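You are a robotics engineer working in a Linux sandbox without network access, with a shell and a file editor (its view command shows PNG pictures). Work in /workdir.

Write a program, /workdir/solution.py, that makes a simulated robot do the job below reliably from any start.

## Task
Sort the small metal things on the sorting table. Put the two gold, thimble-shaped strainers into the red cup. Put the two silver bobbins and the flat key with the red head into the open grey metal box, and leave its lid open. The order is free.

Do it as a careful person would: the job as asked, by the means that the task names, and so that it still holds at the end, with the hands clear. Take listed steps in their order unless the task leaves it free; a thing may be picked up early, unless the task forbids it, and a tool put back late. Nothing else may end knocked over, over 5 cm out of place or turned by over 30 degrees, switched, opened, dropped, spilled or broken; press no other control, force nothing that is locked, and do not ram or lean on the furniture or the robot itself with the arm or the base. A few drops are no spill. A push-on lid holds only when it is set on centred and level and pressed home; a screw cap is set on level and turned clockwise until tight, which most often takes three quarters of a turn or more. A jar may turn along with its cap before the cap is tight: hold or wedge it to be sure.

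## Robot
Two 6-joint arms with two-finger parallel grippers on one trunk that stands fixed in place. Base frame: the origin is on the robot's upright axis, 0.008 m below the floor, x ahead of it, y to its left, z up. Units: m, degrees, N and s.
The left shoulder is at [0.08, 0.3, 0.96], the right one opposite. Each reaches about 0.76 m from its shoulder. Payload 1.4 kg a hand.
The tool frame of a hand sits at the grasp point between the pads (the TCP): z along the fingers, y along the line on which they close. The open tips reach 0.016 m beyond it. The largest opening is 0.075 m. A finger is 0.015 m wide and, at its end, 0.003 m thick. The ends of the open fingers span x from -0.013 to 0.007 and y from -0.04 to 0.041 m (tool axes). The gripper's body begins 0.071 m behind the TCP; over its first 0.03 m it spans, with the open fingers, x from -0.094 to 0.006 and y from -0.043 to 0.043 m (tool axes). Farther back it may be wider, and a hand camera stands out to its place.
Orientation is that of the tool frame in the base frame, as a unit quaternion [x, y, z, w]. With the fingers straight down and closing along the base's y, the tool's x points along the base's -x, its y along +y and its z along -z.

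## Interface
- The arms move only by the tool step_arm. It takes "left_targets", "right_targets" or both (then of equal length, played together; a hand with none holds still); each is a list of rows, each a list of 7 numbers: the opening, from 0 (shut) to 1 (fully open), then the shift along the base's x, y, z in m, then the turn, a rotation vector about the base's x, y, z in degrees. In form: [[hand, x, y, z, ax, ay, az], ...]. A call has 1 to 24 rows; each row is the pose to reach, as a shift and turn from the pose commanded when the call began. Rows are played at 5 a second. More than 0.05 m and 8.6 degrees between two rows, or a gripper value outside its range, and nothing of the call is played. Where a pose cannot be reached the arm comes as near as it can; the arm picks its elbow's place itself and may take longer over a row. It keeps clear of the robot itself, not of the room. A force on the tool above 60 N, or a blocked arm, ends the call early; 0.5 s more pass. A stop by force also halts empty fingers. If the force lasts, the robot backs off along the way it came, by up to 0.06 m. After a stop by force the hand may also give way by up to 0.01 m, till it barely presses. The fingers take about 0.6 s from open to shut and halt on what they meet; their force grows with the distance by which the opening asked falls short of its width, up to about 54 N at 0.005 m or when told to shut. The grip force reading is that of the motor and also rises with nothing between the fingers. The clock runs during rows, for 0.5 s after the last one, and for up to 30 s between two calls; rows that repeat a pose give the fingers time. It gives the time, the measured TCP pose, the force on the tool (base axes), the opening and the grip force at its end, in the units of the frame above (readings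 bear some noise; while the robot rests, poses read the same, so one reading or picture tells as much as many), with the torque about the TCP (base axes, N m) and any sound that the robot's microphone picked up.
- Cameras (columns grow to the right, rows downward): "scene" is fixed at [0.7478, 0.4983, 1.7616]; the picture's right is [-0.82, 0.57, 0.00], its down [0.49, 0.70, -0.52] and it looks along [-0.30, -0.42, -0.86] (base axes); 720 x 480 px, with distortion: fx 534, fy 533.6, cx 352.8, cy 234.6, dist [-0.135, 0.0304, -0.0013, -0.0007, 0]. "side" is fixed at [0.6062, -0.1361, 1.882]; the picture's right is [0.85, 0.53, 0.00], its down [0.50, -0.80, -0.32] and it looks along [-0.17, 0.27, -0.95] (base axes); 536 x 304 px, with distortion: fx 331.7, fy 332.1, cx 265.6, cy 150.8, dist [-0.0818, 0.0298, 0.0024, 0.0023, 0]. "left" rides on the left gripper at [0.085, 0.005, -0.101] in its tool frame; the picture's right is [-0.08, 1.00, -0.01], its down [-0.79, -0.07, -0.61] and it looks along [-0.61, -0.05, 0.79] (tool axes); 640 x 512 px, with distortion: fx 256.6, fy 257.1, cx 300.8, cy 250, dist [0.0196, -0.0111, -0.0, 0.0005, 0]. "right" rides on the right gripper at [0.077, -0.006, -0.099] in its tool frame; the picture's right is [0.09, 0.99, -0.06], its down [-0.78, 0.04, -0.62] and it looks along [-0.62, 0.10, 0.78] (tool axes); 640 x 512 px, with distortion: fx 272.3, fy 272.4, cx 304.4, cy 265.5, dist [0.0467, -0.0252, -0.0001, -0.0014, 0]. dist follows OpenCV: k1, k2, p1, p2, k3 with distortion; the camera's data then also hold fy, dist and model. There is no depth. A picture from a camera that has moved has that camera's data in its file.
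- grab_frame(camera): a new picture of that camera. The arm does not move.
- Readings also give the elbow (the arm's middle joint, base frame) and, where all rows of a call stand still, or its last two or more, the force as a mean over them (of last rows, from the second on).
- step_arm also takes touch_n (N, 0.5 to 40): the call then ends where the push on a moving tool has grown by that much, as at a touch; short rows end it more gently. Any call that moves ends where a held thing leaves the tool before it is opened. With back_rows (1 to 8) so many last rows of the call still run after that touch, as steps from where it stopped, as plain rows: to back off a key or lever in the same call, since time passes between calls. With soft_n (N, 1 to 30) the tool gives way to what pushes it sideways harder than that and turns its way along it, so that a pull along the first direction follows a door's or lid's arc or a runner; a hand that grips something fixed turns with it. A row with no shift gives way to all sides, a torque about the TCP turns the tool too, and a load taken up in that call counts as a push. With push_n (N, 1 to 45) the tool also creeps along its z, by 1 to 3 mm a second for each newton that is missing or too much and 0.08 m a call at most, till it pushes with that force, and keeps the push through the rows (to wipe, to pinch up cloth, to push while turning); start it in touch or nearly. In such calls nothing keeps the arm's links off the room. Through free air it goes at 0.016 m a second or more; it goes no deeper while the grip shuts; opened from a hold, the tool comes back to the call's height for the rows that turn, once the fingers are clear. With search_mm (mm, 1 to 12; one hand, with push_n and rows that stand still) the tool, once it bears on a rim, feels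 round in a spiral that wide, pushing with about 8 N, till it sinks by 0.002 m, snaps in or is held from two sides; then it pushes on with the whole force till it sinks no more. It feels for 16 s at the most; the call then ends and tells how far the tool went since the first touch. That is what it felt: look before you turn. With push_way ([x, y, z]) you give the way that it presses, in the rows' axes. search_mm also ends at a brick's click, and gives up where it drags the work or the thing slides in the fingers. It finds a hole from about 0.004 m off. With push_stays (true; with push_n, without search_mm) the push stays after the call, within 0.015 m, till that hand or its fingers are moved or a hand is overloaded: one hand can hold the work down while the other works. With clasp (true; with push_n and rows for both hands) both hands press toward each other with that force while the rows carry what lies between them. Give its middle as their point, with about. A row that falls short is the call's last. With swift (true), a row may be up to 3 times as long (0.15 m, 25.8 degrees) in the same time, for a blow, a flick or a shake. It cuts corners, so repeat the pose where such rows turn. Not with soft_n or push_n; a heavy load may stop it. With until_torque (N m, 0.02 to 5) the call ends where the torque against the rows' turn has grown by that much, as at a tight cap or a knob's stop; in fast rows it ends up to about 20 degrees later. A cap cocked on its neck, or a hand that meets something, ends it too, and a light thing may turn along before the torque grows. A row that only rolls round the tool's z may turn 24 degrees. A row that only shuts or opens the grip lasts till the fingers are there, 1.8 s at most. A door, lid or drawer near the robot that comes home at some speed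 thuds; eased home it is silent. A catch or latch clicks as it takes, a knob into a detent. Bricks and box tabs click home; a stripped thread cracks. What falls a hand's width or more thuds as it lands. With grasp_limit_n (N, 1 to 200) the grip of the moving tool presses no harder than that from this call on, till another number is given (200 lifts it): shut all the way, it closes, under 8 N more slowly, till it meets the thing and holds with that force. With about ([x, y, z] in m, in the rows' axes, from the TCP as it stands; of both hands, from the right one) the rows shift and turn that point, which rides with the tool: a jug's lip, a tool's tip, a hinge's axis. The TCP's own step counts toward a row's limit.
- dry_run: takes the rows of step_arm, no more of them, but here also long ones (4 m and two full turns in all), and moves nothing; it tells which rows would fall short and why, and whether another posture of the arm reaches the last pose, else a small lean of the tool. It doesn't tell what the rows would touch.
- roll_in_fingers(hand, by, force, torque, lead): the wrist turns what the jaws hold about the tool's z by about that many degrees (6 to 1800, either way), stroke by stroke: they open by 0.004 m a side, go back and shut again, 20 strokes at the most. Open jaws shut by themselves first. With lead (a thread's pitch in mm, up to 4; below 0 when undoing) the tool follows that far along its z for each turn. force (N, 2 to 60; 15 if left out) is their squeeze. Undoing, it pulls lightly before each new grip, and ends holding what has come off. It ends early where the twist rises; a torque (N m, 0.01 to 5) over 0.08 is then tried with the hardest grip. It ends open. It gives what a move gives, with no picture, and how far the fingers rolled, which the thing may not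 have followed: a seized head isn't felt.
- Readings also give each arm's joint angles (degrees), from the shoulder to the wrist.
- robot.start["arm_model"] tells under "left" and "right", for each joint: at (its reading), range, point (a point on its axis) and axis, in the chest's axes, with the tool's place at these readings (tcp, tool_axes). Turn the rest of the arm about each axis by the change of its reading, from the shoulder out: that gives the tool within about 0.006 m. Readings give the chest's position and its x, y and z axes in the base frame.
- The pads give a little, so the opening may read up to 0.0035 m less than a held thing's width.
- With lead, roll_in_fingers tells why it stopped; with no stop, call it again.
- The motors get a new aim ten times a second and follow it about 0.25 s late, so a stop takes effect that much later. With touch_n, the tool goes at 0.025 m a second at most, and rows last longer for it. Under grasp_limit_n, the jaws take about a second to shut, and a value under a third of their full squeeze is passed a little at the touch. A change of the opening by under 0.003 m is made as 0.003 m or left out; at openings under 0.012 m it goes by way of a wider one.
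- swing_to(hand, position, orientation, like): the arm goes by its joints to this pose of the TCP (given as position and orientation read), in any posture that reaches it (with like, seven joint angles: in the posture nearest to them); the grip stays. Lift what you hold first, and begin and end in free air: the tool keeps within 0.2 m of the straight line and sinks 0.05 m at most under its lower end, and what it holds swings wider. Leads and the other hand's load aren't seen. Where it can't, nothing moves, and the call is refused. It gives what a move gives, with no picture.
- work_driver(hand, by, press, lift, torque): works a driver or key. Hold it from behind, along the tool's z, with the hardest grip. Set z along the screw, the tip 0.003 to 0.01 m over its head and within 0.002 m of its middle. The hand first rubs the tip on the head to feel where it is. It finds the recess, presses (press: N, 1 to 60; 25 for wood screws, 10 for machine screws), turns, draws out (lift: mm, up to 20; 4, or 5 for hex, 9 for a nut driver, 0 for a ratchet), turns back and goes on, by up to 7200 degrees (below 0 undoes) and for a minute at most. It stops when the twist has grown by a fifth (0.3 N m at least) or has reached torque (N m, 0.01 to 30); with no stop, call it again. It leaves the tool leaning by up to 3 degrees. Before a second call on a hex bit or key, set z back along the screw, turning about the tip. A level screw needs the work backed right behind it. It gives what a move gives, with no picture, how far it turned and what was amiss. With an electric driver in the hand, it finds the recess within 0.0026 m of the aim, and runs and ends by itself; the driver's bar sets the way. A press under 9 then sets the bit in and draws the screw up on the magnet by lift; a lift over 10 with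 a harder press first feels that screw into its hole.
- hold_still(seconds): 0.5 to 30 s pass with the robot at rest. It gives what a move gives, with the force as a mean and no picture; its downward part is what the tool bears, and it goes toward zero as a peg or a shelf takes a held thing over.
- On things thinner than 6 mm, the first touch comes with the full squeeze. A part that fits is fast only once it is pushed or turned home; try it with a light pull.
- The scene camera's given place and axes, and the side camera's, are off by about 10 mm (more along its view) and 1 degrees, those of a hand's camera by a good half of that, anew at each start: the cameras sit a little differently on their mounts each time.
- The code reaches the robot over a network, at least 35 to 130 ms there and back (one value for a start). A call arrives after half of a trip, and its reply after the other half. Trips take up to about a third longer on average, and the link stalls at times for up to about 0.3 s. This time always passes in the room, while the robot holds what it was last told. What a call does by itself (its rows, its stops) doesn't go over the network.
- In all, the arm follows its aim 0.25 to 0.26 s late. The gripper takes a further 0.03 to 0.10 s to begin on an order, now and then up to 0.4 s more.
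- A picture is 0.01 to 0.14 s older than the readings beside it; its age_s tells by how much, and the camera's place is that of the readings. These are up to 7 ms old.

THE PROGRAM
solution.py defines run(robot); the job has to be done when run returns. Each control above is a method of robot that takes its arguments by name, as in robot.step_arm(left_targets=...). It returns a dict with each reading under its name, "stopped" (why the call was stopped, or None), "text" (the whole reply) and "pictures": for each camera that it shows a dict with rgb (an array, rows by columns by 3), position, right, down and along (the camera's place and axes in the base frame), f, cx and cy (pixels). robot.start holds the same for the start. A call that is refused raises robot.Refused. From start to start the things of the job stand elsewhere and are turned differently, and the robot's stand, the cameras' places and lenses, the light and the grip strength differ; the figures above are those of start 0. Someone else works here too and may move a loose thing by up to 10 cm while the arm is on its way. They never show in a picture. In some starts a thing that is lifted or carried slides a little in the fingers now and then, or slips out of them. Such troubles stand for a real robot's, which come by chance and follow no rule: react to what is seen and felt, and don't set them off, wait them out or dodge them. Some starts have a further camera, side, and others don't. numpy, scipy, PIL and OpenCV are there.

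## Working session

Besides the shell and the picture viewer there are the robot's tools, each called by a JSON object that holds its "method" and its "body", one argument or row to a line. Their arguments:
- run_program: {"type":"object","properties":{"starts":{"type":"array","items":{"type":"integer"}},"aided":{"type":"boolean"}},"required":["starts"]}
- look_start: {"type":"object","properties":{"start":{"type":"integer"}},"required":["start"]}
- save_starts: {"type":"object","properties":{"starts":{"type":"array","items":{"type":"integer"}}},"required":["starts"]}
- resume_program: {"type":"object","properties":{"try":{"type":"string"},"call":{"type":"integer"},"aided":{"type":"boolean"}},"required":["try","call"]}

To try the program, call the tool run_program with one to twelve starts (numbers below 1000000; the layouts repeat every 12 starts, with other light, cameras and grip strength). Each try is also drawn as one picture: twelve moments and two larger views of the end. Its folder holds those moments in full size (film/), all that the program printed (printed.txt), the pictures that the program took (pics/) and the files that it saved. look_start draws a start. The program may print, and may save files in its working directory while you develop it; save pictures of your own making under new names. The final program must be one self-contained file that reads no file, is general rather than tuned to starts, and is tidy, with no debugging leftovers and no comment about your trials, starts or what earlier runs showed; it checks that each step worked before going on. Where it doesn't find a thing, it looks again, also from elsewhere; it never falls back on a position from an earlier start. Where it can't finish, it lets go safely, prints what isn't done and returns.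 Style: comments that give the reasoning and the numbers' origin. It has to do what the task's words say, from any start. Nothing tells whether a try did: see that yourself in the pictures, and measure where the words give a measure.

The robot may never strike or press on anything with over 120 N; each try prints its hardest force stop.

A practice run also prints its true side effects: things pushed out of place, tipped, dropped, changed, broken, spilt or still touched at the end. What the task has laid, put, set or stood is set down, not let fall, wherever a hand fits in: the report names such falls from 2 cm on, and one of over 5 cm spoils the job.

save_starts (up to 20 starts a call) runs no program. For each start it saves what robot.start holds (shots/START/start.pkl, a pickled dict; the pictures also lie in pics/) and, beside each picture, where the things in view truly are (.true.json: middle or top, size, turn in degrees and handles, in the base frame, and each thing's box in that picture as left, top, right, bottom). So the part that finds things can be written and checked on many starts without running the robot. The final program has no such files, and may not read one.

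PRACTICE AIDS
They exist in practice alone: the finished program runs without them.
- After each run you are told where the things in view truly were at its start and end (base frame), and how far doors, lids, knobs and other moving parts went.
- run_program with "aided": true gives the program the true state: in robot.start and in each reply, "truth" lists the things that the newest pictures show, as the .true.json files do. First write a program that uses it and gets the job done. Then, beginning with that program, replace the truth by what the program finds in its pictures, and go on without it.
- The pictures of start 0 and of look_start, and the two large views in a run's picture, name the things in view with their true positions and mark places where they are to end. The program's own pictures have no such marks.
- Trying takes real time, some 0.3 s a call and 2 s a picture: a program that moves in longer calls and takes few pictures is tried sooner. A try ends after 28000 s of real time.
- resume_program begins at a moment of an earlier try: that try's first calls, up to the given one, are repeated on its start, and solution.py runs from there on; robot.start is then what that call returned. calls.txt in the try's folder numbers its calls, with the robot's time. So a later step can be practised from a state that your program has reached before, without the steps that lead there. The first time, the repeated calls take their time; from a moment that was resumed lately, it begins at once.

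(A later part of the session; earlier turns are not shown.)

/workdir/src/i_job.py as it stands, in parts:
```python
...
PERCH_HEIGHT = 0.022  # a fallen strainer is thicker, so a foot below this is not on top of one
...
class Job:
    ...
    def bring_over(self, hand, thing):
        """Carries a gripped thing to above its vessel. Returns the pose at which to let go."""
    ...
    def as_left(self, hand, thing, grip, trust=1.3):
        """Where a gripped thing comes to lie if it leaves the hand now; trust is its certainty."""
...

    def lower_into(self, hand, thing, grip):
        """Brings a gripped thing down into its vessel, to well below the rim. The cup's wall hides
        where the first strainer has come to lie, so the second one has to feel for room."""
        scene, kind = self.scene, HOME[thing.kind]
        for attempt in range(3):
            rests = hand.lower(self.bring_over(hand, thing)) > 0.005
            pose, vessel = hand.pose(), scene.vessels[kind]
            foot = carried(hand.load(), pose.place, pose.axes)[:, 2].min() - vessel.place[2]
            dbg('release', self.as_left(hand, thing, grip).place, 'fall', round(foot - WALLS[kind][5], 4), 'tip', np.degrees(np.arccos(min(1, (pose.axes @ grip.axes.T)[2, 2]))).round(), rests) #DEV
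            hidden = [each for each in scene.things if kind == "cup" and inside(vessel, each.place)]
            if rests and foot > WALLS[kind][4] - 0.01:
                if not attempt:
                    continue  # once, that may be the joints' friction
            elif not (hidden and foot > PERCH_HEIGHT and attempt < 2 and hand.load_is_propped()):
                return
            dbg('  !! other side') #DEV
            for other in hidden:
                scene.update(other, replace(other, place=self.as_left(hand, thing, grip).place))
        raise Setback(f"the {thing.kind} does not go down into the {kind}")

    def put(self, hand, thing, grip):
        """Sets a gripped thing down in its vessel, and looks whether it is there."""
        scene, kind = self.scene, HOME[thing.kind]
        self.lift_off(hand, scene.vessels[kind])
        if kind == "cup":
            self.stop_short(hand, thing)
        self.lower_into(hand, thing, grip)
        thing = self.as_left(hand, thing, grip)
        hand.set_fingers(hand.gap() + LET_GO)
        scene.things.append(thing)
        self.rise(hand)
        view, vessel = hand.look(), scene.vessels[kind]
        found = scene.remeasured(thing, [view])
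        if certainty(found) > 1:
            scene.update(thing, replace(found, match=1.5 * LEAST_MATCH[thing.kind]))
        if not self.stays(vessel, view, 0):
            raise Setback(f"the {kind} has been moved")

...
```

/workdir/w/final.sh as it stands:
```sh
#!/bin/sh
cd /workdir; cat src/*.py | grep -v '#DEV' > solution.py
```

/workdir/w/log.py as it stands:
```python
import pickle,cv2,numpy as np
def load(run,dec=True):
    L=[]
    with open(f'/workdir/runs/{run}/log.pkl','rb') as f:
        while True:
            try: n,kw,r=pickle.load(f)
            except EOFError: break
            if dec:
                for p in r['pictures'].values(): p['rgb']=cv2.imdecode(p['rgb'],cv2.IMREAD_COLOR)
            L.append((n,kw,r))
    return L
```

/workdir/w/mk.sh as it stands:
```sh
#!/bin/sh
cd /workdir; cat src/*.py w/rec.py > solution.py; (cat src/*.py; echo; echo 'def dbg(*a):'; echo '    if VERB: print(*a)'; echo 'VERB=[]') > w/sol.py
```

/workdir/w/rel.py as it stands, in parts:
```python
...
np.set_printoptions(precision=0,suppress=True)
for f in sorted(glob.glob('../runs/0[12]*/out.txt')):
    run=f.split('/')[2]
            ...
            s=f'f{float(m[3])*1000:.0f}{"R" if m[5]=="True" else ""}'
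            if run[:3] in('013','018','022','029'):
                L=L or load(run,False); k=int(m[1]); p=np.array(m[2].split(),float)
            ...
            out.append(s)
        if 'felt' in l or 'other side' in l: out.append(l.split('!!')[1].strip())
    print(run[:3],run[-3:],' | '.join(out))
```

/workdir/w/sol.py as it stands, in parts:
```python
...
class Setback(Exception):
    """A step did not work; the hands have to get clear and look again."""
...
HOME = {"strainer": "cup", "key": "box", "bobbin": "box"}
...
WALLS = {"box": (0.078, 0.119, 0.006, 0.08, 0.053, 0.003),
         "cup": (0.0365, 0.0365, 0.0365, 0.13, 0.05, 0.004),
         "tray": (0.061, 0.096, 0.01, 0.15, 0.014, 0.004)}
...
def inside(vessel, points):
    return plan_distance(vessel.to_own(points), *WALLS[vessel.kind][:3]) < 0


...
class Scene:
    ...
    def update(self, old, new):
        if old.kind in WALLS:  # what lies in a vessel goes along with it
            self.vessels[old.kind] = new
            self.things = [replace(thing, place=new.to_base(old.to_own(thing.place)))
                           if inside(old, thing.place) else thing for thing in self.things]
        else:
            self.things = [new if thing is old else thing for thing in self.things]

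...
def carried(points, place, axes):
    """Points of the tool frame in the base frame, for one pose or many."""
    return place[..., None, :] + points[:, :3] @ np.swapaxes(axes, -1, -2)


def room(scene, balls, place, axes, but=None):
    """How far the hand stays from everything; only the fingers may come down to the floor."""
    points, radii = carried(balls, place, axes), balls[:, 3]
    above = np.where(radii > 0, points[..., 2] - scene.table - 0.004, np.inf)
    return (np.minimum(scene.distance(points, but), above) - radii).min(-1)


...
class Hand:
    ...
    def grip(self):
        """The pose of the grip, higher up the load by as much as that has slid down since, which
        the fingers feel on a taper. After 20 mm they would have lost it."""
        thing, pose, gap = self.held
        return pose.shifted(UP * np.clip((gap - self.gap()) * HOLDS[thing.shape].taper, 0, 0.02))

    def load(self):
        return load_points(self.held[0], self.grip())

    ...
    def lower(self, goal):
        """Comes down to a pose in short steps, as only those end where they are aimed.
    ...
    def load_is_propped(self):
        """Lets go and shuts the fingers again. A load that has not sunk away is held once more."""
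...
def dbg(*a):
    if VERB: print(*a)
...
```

```bash
cd /workdir && python - <<'E'
p='src/i_job.py'; s=open(p).read()
old=s[s.index("    def lower_into("):s.index("    def put(self")]
new='''    def lower_into(self, hand, thing, grip):
        """Brings a gripped thing down into its vessel, to well below the rim. The cup's wall hides
        a first strainer that has fallen over, so the second one has to feel for room."""
        scene, kind = self.scene, HOME[thing.kind]
        for attempt in range(3):
            rests = hand.lower(self.bring_over(hand, thing)) > 0.005
            pose, vessel = hand.pose(), scene.vessels[kind]
            foot = carried(hand.load(), pose.place, pose.axes)[:, 2].min() - vessel.place[2]
            dbg('release', self.as_left(hand, thing, grip).place, 'fall', round(foot - WALLS[kind][5], 4), 'tip', np.degrees(np.arccos(min(1, (pose.axes @ grip.axes.T)[2, 2]))).round(), rests) #DEV
            hidden = [each for each in scene.things if kind == "cup" and inside(vessel, each.place)]
            wary = hidden and attempt < 2
            if rests and foot > WALLS[kind][4] - (0.02 if wary else 0.01):
                if not attempt:
                    continue  # once, that may be the joints' friction
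            elif not (wary and foot > PERCH_HEIGHT and hand.load_is_propped()):
                return
            dbg('  !! other side') #DEV
            for other in hidden:
                scene.update(other, replace(other, place=self.as_left(hand, thing, grip).place))
        raise Setback(f"the {thing.kind} does not go down into the {kind}")

'''
open(p,'w').write(s.replace(old,new))
E
sh w/mk.sh; python -c "import solution"
```

```text
(no output)
```

{"method": "run_program", "body": {
  "starts": [519,523,527,531,516,526],
  "aided": true
}}

```text
start 519: the program ran to its end; ended at 417 s after 228 calls; force stops 0; side effects: none; picture: runs/034_start519/film.png
truly, at the start (base frame, m): inlet strainer middle [0.494, -0.063, 0.888], turned -114.0 degrees; coin cup middle [0.681, -0.1, 0.889], turned 79.0 degrees; inlet strainer middle [0.509, -0.249, 0.884], turned -50.0 degrees; bobbin middle [0.508, 0.016, 0.874], turned 59.0 degrees; cash box middle [0.61, 0.217, 0.892], turned -94.0 degrees; bobbin middle [0.494, 0.33, 0.87], turned -139.0 degrees; coin drawer key middle [0.469, 0.234, 0.867], turned 91.0 degrees; amenity tray middle [0.52, -0.033, 0.871], turned -105.0 degrees; table napkin middle [0.556, 0.593, 0.882], its own corners [[0.583, 0.681, 0.864], [0.632, 0.541, 0.901], [0.543, 0.462, 0.866], [0.514, 0.623, 0.864]], 35% lying open; cash box lid middle [0.749, 0.207, 1.008], turned to 105.0 degrees (shut 0.0, open 105.0); laundry scale tare button middle [0.814, -0.213, 0.928], slid to -0.0 (shut 0.0, open 0.002)
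truly, at the end (base frame, m): inlet strainer middle [0.695, -0.104, 0.888], turned -155.0 degrees; coin cup middle [0.681, -0.091, 0.889], turned 75.0 degrees; inlet strainer middle [0.668, -0.084, 0.881], turned 128.0 degrees; bobbin middle [0.572, 0.292, 0.875], turned 83.0 degrees; cash box middle [0.61, 0.217, 0.892], turned -94.0 degrees; bobbin middle [0.612, 0.254, 0.875], turned -142.0 degrees; coin drawer key middle [0.57, 0.178, 0.871], turned 172.0 degrees; table napkin middle [0.556, 0.593, 0.882], its own corners [[0.583, 0.681, 0.864], [0.632, 0.541, 0.901], [0.543, 0.462, 0.866], [0.514, 0.623, 0.864]], 35% lying open
truly, parts that move: cash box lid turns from 0 (shut) to 105 (open) degrees: 105 at the start, 105 to 105 on the way, 105 at the end; laundry scale tare button slides from 0 (shut) to 2 (open) mm: -0 at the start, -0 to -0 on the way, -0 at the end; ticket printer lid turns from 0 (shut) to 100 (open) degrees: -0 at the start, -0 to -0 on the way, -0 at the end; ticket printer print key slides from 0 (shut) to 3 (open) mm: -0 at the start, -0 to -0 on the way, -0 at the end
Looking again, as the load slipped out of the fingers.
Looking again, as the cup has been moved.

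start 523: the program ran to its end; ended at 346 s after 192 calls; force stops 0; side effects: none; picture: runs/034_start523/film.png
truly, at the start (base frame, m): inlet strainer middle [0.519, 0.06, 0.893], turned -145.0 degrees; coin cup middle [0.677, 0.113, 0.894], turned 109.0 degrees; inlet strainer middle [0.522, -0.134, 0.889], turned -106.0 degrees; bobbin middle [0.493, 0.146, 0.879], turned 14.0 degrees; cash box middle [0.543, 0.353, 0.896], turned -88.0 degrees; bobbin middle [0.396, 0.483, 0.875], turned 118.0 degrees; coin drawer key middle [0.406, 0.241, 0.872], turned 152.0 degrees; amenity tray middle [0.501, 0.088, 0.876], turned -98.0 degrees; cash box lid middle [0.675, 0.358, 1.005], turned to 105.0 degrees (shut 0.0, open 105.0); ticket printer print key middle [0.728, 0.35, 0.917], slid to -0.0 (shut 0.0, open 0.003); table napkin middle [0.446, 0.721, 0.887], its own corners [[0.463, 0.81, 0.869], [0.528, 0.677, 0.906], [0.448, 0.589, 0.871], [0.401, 0.745, 0.869]], 35% lying open
truly, at the end (base frame, m): inlet strainer middle [0.683, 0.095, 0.893], turned -165.0 degrees; coin cup middle [0.676, 0.112, 0.894], turned 109.0 degrees; inlet strainer middle [0.661, 0.12, 0.893], turned -97.0 degrees; bobbin middle [0.505, 0.28, 0.879], turned 40.0 degrees; cash box middle [0.543, 0.353, 0.896], turned -88.0 degrees; bobbin middle [0.517, 0.389, 0.879], turned 96.0 degrees; coin drawer key middle [0.533, 0.316, 0.876], turned -174.0 degrees; table napkin middle [0.446, 0.721, 0.887], its own corners [[0.463, 0.81, 0.869], [0.528, 0.677, 0.906], [0.448, 0.589, 0.871], [0.401, 0.745, 0.869]], 35% lying open; cash box lid middle [0.675, 0.358, 1.005], turned to 105.0 degrees (shut 0.0, open 105.0); amenity tray middle [0.501, 0.088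, 0.876], turned -98.0 degrees
truly, parts that move: cash box lid turns from 0 (shut) to 105 (open) degrees: 105 at the start, 105 to 105 on the way, 105 at the end; ticket printer print key slides from 0 (shut) to 3 (open) mm: -0 at the start, -0 to -0 on the way, -0 at the end; ticket printer lid turns from 0 (shut) to 100 (open) degrees: -0 at the start, -0 to -0 on the way, -0 at the end; laundry scale tare button slides from 0 (shut) to 2 (open) mm: -0 at the start, -0 to -0 on the way, -0 at the end
Looking again, as the strainer is no longer where it was.

start 527: the program ran to its end; ended at 309 s after 171 calls; force stops 0; side effects: none; picture: runs/034_start527/film.png
truly, at the start (base frame, m): inlet strainer middle [0.596, -0.082, 0.886], turned 86.0 degrees; coin cup middle [0.749, -0.024, 0.888], turned 96.0 degrees; inlet strainer middle [0.704, -0.213, 0.882], turned 1.0 degrees; bobbin middle [0.594, -0.016, 0.873], turned 157.0 degrees; cash box middle [0.652, 0.21, 0.89], turned -93.0 degrees; bobbin middle [0.514, 0.231, 0.869], turned 68.0 degrees; coin drawer key middle [0.521, 0.167, 0.865], turned -56.0 degrees; amenity tray middle [0.584, -0.065, 0.869], turned -91.0 degrees; table napkin middle [0.589, 0.586, 0.881], its own corners [[0.614, 0.673, 0.863], [0.667, 0.535, 0.899], [0.579, 0.454, 0.864], [0.547, 0.614, 0.863]], 35% lying open; cash box lid middle [0.786, 0.204, 1.001], turned to 105.0 degrees (shut 0.0, open 105.0)
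truly, at the end (base frame, m): inlet strainer middle [0.756, -0.017, 0.879], turned -15.0 degrees; coin cup middle [0.754, -0.025, 0.888], turned 98.0 degrees; inlet strainer middle [0.733, -0.025, 0.904], turned 43.0 degrees; bobbin middle [0.669, 0.137, 0.873], turned 179.0 degrees; cash box middle [0.652, 0.21, 0.89], turned -93.0 degrees; bobbin middle [0.631, 0.176, 0.873], turned 89.0 degrees; coin drawer key middle [0.649, 0.242, 0.87], turned -9.0 degrees; table napkin middle [0.589, 0.586, 0.881], its own corners [[0.614, 0.673, 0.863], [0.667, 0.535, 0.899], [0.579, 0.454, 0.864], [0.547, 0.614, 0.863]], 35% lying open
truly, parts that move: cash box lid turns from 0 (shut) to 105 (open) degrees: 105 at the start, 105 to 105 on the way, 105 at the end; ticket printer print key slides from 0 (shut) to 3 (open) mm: -0 at the start, -0 to -0 on the way, -0 at the end; laundry scale tare button slides from 0 (shut) to 2 (open) mm: -0 at the start, -0 to -0 on the way, -0 at the end; ticket printer lid turns from 0 (shut) to 100 (open) degrees: -0 at the start, -0 to -0 on the way, -0 at the end

start 531: the program ran to its end; ended at 407 s after 215 calls; force stops 0; side effects: none; picture: runs/034_start531/film.png
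truly, at the start (base frame, m): inlet strainer middle [0.494, -0.063, 0.888], turned -114.0 degrees; coin cup middle [0.681, -0.1, 0.889], turned 79.0 degrees; inlet strainer middle [0.509, -0.249, 0.884], turned -50.0 degrees; bobbin middle [0.508, 0.016, 0.874], turned 59.0 degrees; cash box middle [0.61, 0.217, 0.892], turned -94.0 degrees; bobbin middle [0.494, 0.33, 0.87], turned -139.0 degrees; coin drawer key middle [0.469, 0.234, 0.867], turned 91.0 degrees; amenity tray middle [0.52, -0.033, 0.871], turned -105.0 degrees; table napkin middle [0.556, 0.593, 0.882], its own corners [[0.583, 0.681, 0.864], [0.632, 0.541, 0.901], [0.543, 0.462, 0.866], [0.514, 0.623, 0.864]], 35% lying open; cash box lid middle [0.749, 0.207, 1.008], turned to 105.0 degrees (shut 0.0, open 105.0); ticket printer print key middle [0.794, 0.194, 0.912], slid to -0.0 (shut 0.0, open 0.003); laundry scale tare button middle [0.814, -0.213, 0.928], slid to -0.0 (shut 0.0, open 0.002)
truly, at the end (base frame, m): inlet strainer middle [0.684, -0.07, 0.881], turned 82.0 degrees; coin cup middle [0.676, -0.087, 0.889], turned 76.0 degrees; inlet strainer middle [0.675, -0.102, 0.881], turned 176.0 degrees; bobbin middle [0.572, 0.293, 0.875], turned 83.0 degrees; cash box middle [0.61, 0.217, 0.892], turned -94.0 degrees; bobbin middle [0.611, 0.252, 0.875], turned -142.0 degrees; coin drawer key middle [0.57, 0.177, 0.871], turned 171.0 degrees; table napkin middle [0.556, 0.593, 0.882], its own corners [[0.583, 0.681, 0.864], [0.632, 0.541, 0.901], [0.543, 0.462, 0.866], [0.514, 0.623, 0.864]], 35% lying open
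truly, parts that move: cash box lid turns from 0 (shut) to 105 (open) degrees: 105 at the start, 105 to 105 on the way, 105 at the end; ticket printer print key slides from 0 (shut) to 3 (open) mm: -0 at the start, -0 to -0 on the way, -0 at the end; laundry scale tare button slides from 0 (shut) to 2 (open) mm: -0 at the start, -0 to -0 on the way, -0 at the end; ticket printer lid turns from 0 (shut) to 100 (open) degrees: -0 at the start, -0 to -0 on the way, -0 at the end
Looking again, as the load slipped out of the fingers.
Looking again, as the cup has been moved.

start 516: the program ran to its end; ended at 313 s after 172 calls; force stops 0; side effects: none; picture: runs/034_start516/film.png
truly, at the start (base frame, m): inlet strainer middle [0.537, -0.001, 0.892], turned -53.0 degrees; coin cup middle [0.675, 0.017, 0.893], turned 60.0 degrees; inlet strainer middle [0.489, -0.16, 0.888], turned -150.0 degrees; bobbin middle [0.511, 0.119, 0.878], turned -85.0 degrees; cash box middle [0.561, 0.344, 0.894], turned -88.0 degrees; bobbin middle [0.449, 0.374, 0.874], turned 17.0 degrees; coin drawer key middle [0.423, 0.219, 0.871], turned -168.0 degrees; amenity tray middle [0.522, 0.06, 0.875], turned -81.0 degrees; cash box lid middle [0.69, 0.349, 1.001], turned to 105.0 degrees (shut 0.0, open 105.0); ticket printer print key middle [0.746, 0.341, 0.916], slid to -0.0 (shut 0.0, open 0.003); table napkin middle [0.465, 0.712, 0.886], its own corners [[0.482, 0.802, 0.868], [0.547, 0.669, 0.905], [0.467, 0.58, 0.87], [0.42, 0.737, 0.868]], 35% lying open
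truly, at the end (base frame, m): inlet strainer middle [0.683, 0.0, 0.892], turned -41.0 degrees; coin cup middle [0.676, 0.018, 0.893], turned 60.0 degrees; inlet strainer middle [0.676, 0.034, 0.892], turned -101.0 degrees; bobbin middle [0.523, 0.272, 0.878], turned -59.0 degrees; cash box middle [0.561, 0.344, 0.894], turned -88.0 degrees; bobbin middle [0.562, 0.309, 0.878], turned 20.0 degrees; coin drawer key middle [0.527, 0.378, 0.875], turned -175.0 degrees; table napkin middle [0.465, 0.712, 0.886], its own corners [[0.482, 0.802, 0.868], [0.547, 0.669, 0.905], [0.467, 0.58, 0.87], [0.42, 0.737, 0.868]], 35% lying open; cash box lid middle [0.69, 0.349, 1.001], turned to 105.0 degrees (shut 0.0, open 105.0); amenity tray middle [0.524, 0.067, 0.875], turned -83.0 degrees
truly, parts that move: cash box lid turns from 0 (shut) to 105 (open) degrees: 105 at the start, 105 to 105 on the way, 105 at the end; ticket printer print key slides from 0 (shut) to 3 (open) mm: -0 at the start, -0 to -0 on the way, -0 at the end; ticket printer lid turns from 0 (shut) to 100 (open) degrees: -0 at the start, -0 to -0 on the way, -0 at the end; laundry scale tare button slides from 0 (shut) to 2 (open) mm: -0 at the start, -0 to -0 on the way, -0 at the end

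start 526: the program ran to its end; ended at 324 s after 168 calls; force stops 0; side effects: none; picture: runs/034_start526/film.png
truly, at the start (base frame, m): inlet strainer middle [0.545, -0.082, 0.893], turned 47.0 degrees; coin cup middle [0.705, -0.039, 0.894], turned 161.0 degrees; inlet strainer middle [0.602, -0.285, 0.889], turned -122.0 degrees; bobbin middle [0.54, 0.03, 0.879], turned -128.0 degrees; cash box middle [0.637, 0.203, 0.893], turned -96.0 degrees; bobbin middle [0.497, 0.24, 0.875], turned -158.0 degrees; coin drawer key middle [0.483, 0.13, 0.872], turned -109.0 degrees; table napkin middle [0.588, 0.587, 0.887], its own corners [[0.619, 0.674, 0.869], [0.663, 0.533, 0.906], [0.571, 0.457, 0.871], [0.548, 0.618, 0.869]], 35% lying open; amenity tray middle [0.537, -0.041, 0.876], turned -89.0 degrees; cash box lid middle [0.758, 0.19, 0.994], turned to 105.0 degrees (shut 0.0, open 105.0); ticket printer print key middle [0.812, 0.179, 0.917], slid to -0.0 (shut 0.0, open 0.003)
truly, at the end (base frame, m): inlet strainer middle [0.709, -0.021, 0.893], turned 53.0 degrees; coin cup middle [0.705, -0.039, 0.894], turned 161.0 degrees; inlet strainer middle [0.701, -0.052, 0.893], turned -80.0 degrees; bobbin middle [0.641, 0.136, 0.879], turned -68.0 degrees; cash box middle [0.637, 0.203, 0.893], turned -96.0 degrees; bobbin middle [0.614, 0.171, 0.879], turned -146.0 degrees; coin drawer key middle [0.627, 0.228, 0.875], turned -9.0 degrees; table napkin middle [0.588, 0.587, 0.887], its own corners [[0.619, 0.674, 0.869], [0.663, 0.533, 0.906], [0.571, 0.457, 0.871], [0.548, 0.618, 0.869]], 35% lying open
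truly, parts that move: cash box lid turns from 0 (shut) to 105 (open) degrees: 105 at the start, 105 to 105 on the way, 105 at the end; ticket printer print key slides from 0 (shut) to 3 (open) mm: -0 at the start, -0 to -0 on the way, -0 at the end; laundry scale tare button slides from 0 (shut) to 2 (open) mm: -0 at the start, -0 to -0 on the way, -0 at the end; ticket printer lid turns from 0 (shut) to 100 (open) degrees: -0 at the start, -0 to -0 on the way, -0 at the end
```

```bash
cd /workdir/w && sed -i "s/if run\[:3\] not in(.*): continue/if run[:3]!='034': continue/; s/if run\[:3\] in('013'/if run[:3] in('034','013'/; s/if 'felt' in l or/if '   tip' in l: out.append(l.split(']',1)[1].strip().replace('array',''))\n        if 'felt' in l or/" rel.py && python rel.py | sed -E 's/([0-9]\.[0-9]{2})[0-9]+/\1/g'
```

```text
(no output)
```

```bash
cd /workdir/w && sed -i "s#runs/0\[12\]\*#runs/0*#" rel.py && python rel.py | sed -E 's/([0-9]\.[0-9]{2})[0-9]+/\1/g'
```

```text
034 516 tip 0 -0.58 [-18.13   9.06] [] | f19 [  0. -14.  19.]t3 > [  8. -18.  -1.]t0 | tip 1 0.89 [  6.04 -18.13] [([ 10.06, -21.82])] | tip 1 0.38 [  6.04 -18.13] [([  6.04, -18.13])] | f15 [  8. -18.  -1.]t0 [-4. 16. 15.]t12 > [  7. -18.  -1.]t0 [ 0. 16. -1.]t0 | tip 2 0.69 [  6.04 -18.13] [([  6.04, -18.13]), ([ 2.15, 16.42])]
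034 519 tip 0 -0.77 [-21.11  -3.01] [] | f10 [  9. -11.  12.]t6 > [ 15. -11.  -1.]t0 | tip 1 0.88 [ 12.06 -12.06] [([ 13.08, -11.14])] | tip 1 0.77 [ 15.08  -12.06] [([ 12.06, -12.06])] | tip 1 0.94 [ 12.06 -12.06] [([ 15.08 , -12.06])] | f37R [ 15. -11.  -1.]t0 [-9. 24. 35.]t110 > [ 15. -11.  -1.]t0 [-7. 24. 64.]t109 | tip 1 0.89 [ 12.06 -12.06] [([ 12.06, -12.06])] | f38R [ 15. -11.  -1.]t0 [-9. 20. 36.]t110 > [ 15. -11.  -1.]t0 [11. -9. 57.]t109 | other side | tip 1 0.86 [ 12.06 -12.06] [([-5.51, 16.23])] | f32 [ 15. -11.  -1.]t0 [-5. 16. 28.]t110 > [ 14. -13.  -1.]t0 [-13.   7.  -8.]t102 | tip 2 1.0 [-9.04  3.01] [([ 12.06, -12.06]), ([-6.10, 12.54])]
034 523 tip 0 -0.7 [-21.12   3.01] [] | f16R [  8. -16.  20.]t5 > [  7. -15.  -1.]t0 | tip 1 0.72 [  6.03 -15.09] [([ -3.24, -11.91])] | tip 1 0.75 [  6.03 -15.09] [([  6.03, -15.09])] | f8 [  7. -15.  -1.]t0 [-16.   6.  10.]t7 > [  7. -17.  -1.]t0 [-15.   8.  -1.]t0 | tip 2 0.72 [  6.03 -15.09] [([  6.03, -15.09]), ([-14.40,   8.84])]
034 526 tip 0 -0.45 [-15.12 -15.12] [] | f18 [ 1. 16. 16.]t7 > [ 4. 14. -1.]t0 | tip 1 0.62 [ 3.02  15.12] [([ 3.80 , 16.71])] | tip 1 0.56 [ 3.02  15.12] [([ 3.02 , 15.12])] | f20 [ 4. 14. -1.]t0 [ -5. -14.  20.]t9 > [ 4. 18. -1.]t0 [ -4. -13.  -1.]t0 | felt 0.01 0.0 | tip 2 0.66 [ 3.02  12.09] [([ 3.02 , 15.12]), ([ -6.33, -18.79])]
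034 527 tip 0 -0.0 [-21.04  -3.00] [] | f31 [ -6. -20.  33.]t15 > [-3. 14. -9.]t101 | tip 1 -0.0 [-21.04  -3.00] [([ -2.74, -17.55 ])] | tip 1 -0.36 [-21.04  -3.00] [([ -2.74, -17.55 ])] | f27 [-3. 14. -9.]t101 [-24.   9.  29.]t20 > [ 2.  8. -9.]t102 [-21.   0.  16.]t46 | felt 0.01 0.0 | tip 2 0.48 [-3.00 -6.01] [([ -2.74, -17.55 ]), ([-12.47,  10.29])]
034 531 tip 0 -0.67 [-21.03  -3.00] [] | tip 0 -0.2 [-21.03  -3.00] [] | f12 [ 5. 17.  7.]t96 > [ 4.  3. -8.]t102 | tip 1 -0.38 [-21.03  -3.00] [([ 5.27, 14.56])] | tip 1 -0.0 [-21.03  -3.00] [([ 5.27, 14.56])] | f31 [ 4.  3. -8.]t102 [ -8. -16.  35.]t15 > [ 8. 17. -8.]t103 [ -1. -15.  -8.]t103 | felt 0.01 0.0 | tip 2 -0.0 [-21.03  -3.00] [([ 5.27, 14.56]), ([ -3.46, -16.26 ])]
```

```bash
cd /workdir && sh w/final.sh && python -c "import solution" && grep -n "dbg\|DEV\|truth\|open(" solution.py; awk 'length>100' solution.py; cp solution.py w/final_v4.py; diff w/final_v3.py solution.py
```

```text
785a786,805
>     def find_tip(self, view):
>         """Finds a lone strainer in the cup, where it may have hopped aside as it was let go. If it
>         is upright, its tip shows over the rim against the red wall, with more red above it."""
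>         cup = self.vessels["cup"]
>         within = [thing for thing in self.things if inside(cup, thing.place)]
>         spots = grid(steps(0.021, 0.003), steps(0.021, 0.003), [WALLS["cup"][5]])
>         spots = cup.to_base(spots[length(spots) < 0.022])  # where its collar fits
> 
>         def redness(part):
>             """For each spot and point, 1 if it is red, -1 if not, and 0 if it is hidden."""
>             points = spots[:, None] + part[::2]
>             pixels = view.project(points)
>             seen = view.shows(pixels) & ~self.hides(points, view.place)
>             return seen * np.where(view.has_colour("cup", pixels), 1, -1)
> 
>         tip, above = lathed((9, 30), (9, 34), (5, 37), (1, 39)), lathed((4, 44))
>         matches = -redness(tip).mean(1) - (redness(above) < 1).mean(1) / 2
>         if len(within) == 1 and matches.max() > 0.4:  # the rim's own shine stays below this
>             self.update(within[0], replace(within[0], place=spots[matches.argmax()]))
> 
1278c1298,1300
<             return not has_moved(vessel, self.scene.find_vessel("cup", [view]))
---
>             found = self.scene.find_vessel("cup", [view])
>             self.scene.find_tip(view)
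>             return not has_moved(vessel, found)
1308c1330
<         where the first strainer has come to lie, so the second one has to feel for room."""
---
>         a first strainer that has fallen over, so the second one has to feel for room."""
1315c1337,1338
<             if rests and foot > WALLS[kind][4] - 0.01:
---
>             wary = hidden and attempt < 2
>             if rests and foot > WALLS[kind][4] - (0.02 if wary else 0.01):
1318c1341
<             elif not (hidden and foot > PERCH_HEIGHT and attempt < 2 and hand.load_is_propped()):
---
>             elif not (wary and foot > PERCH_HEIGHT and hand.load_is_propped()):
```

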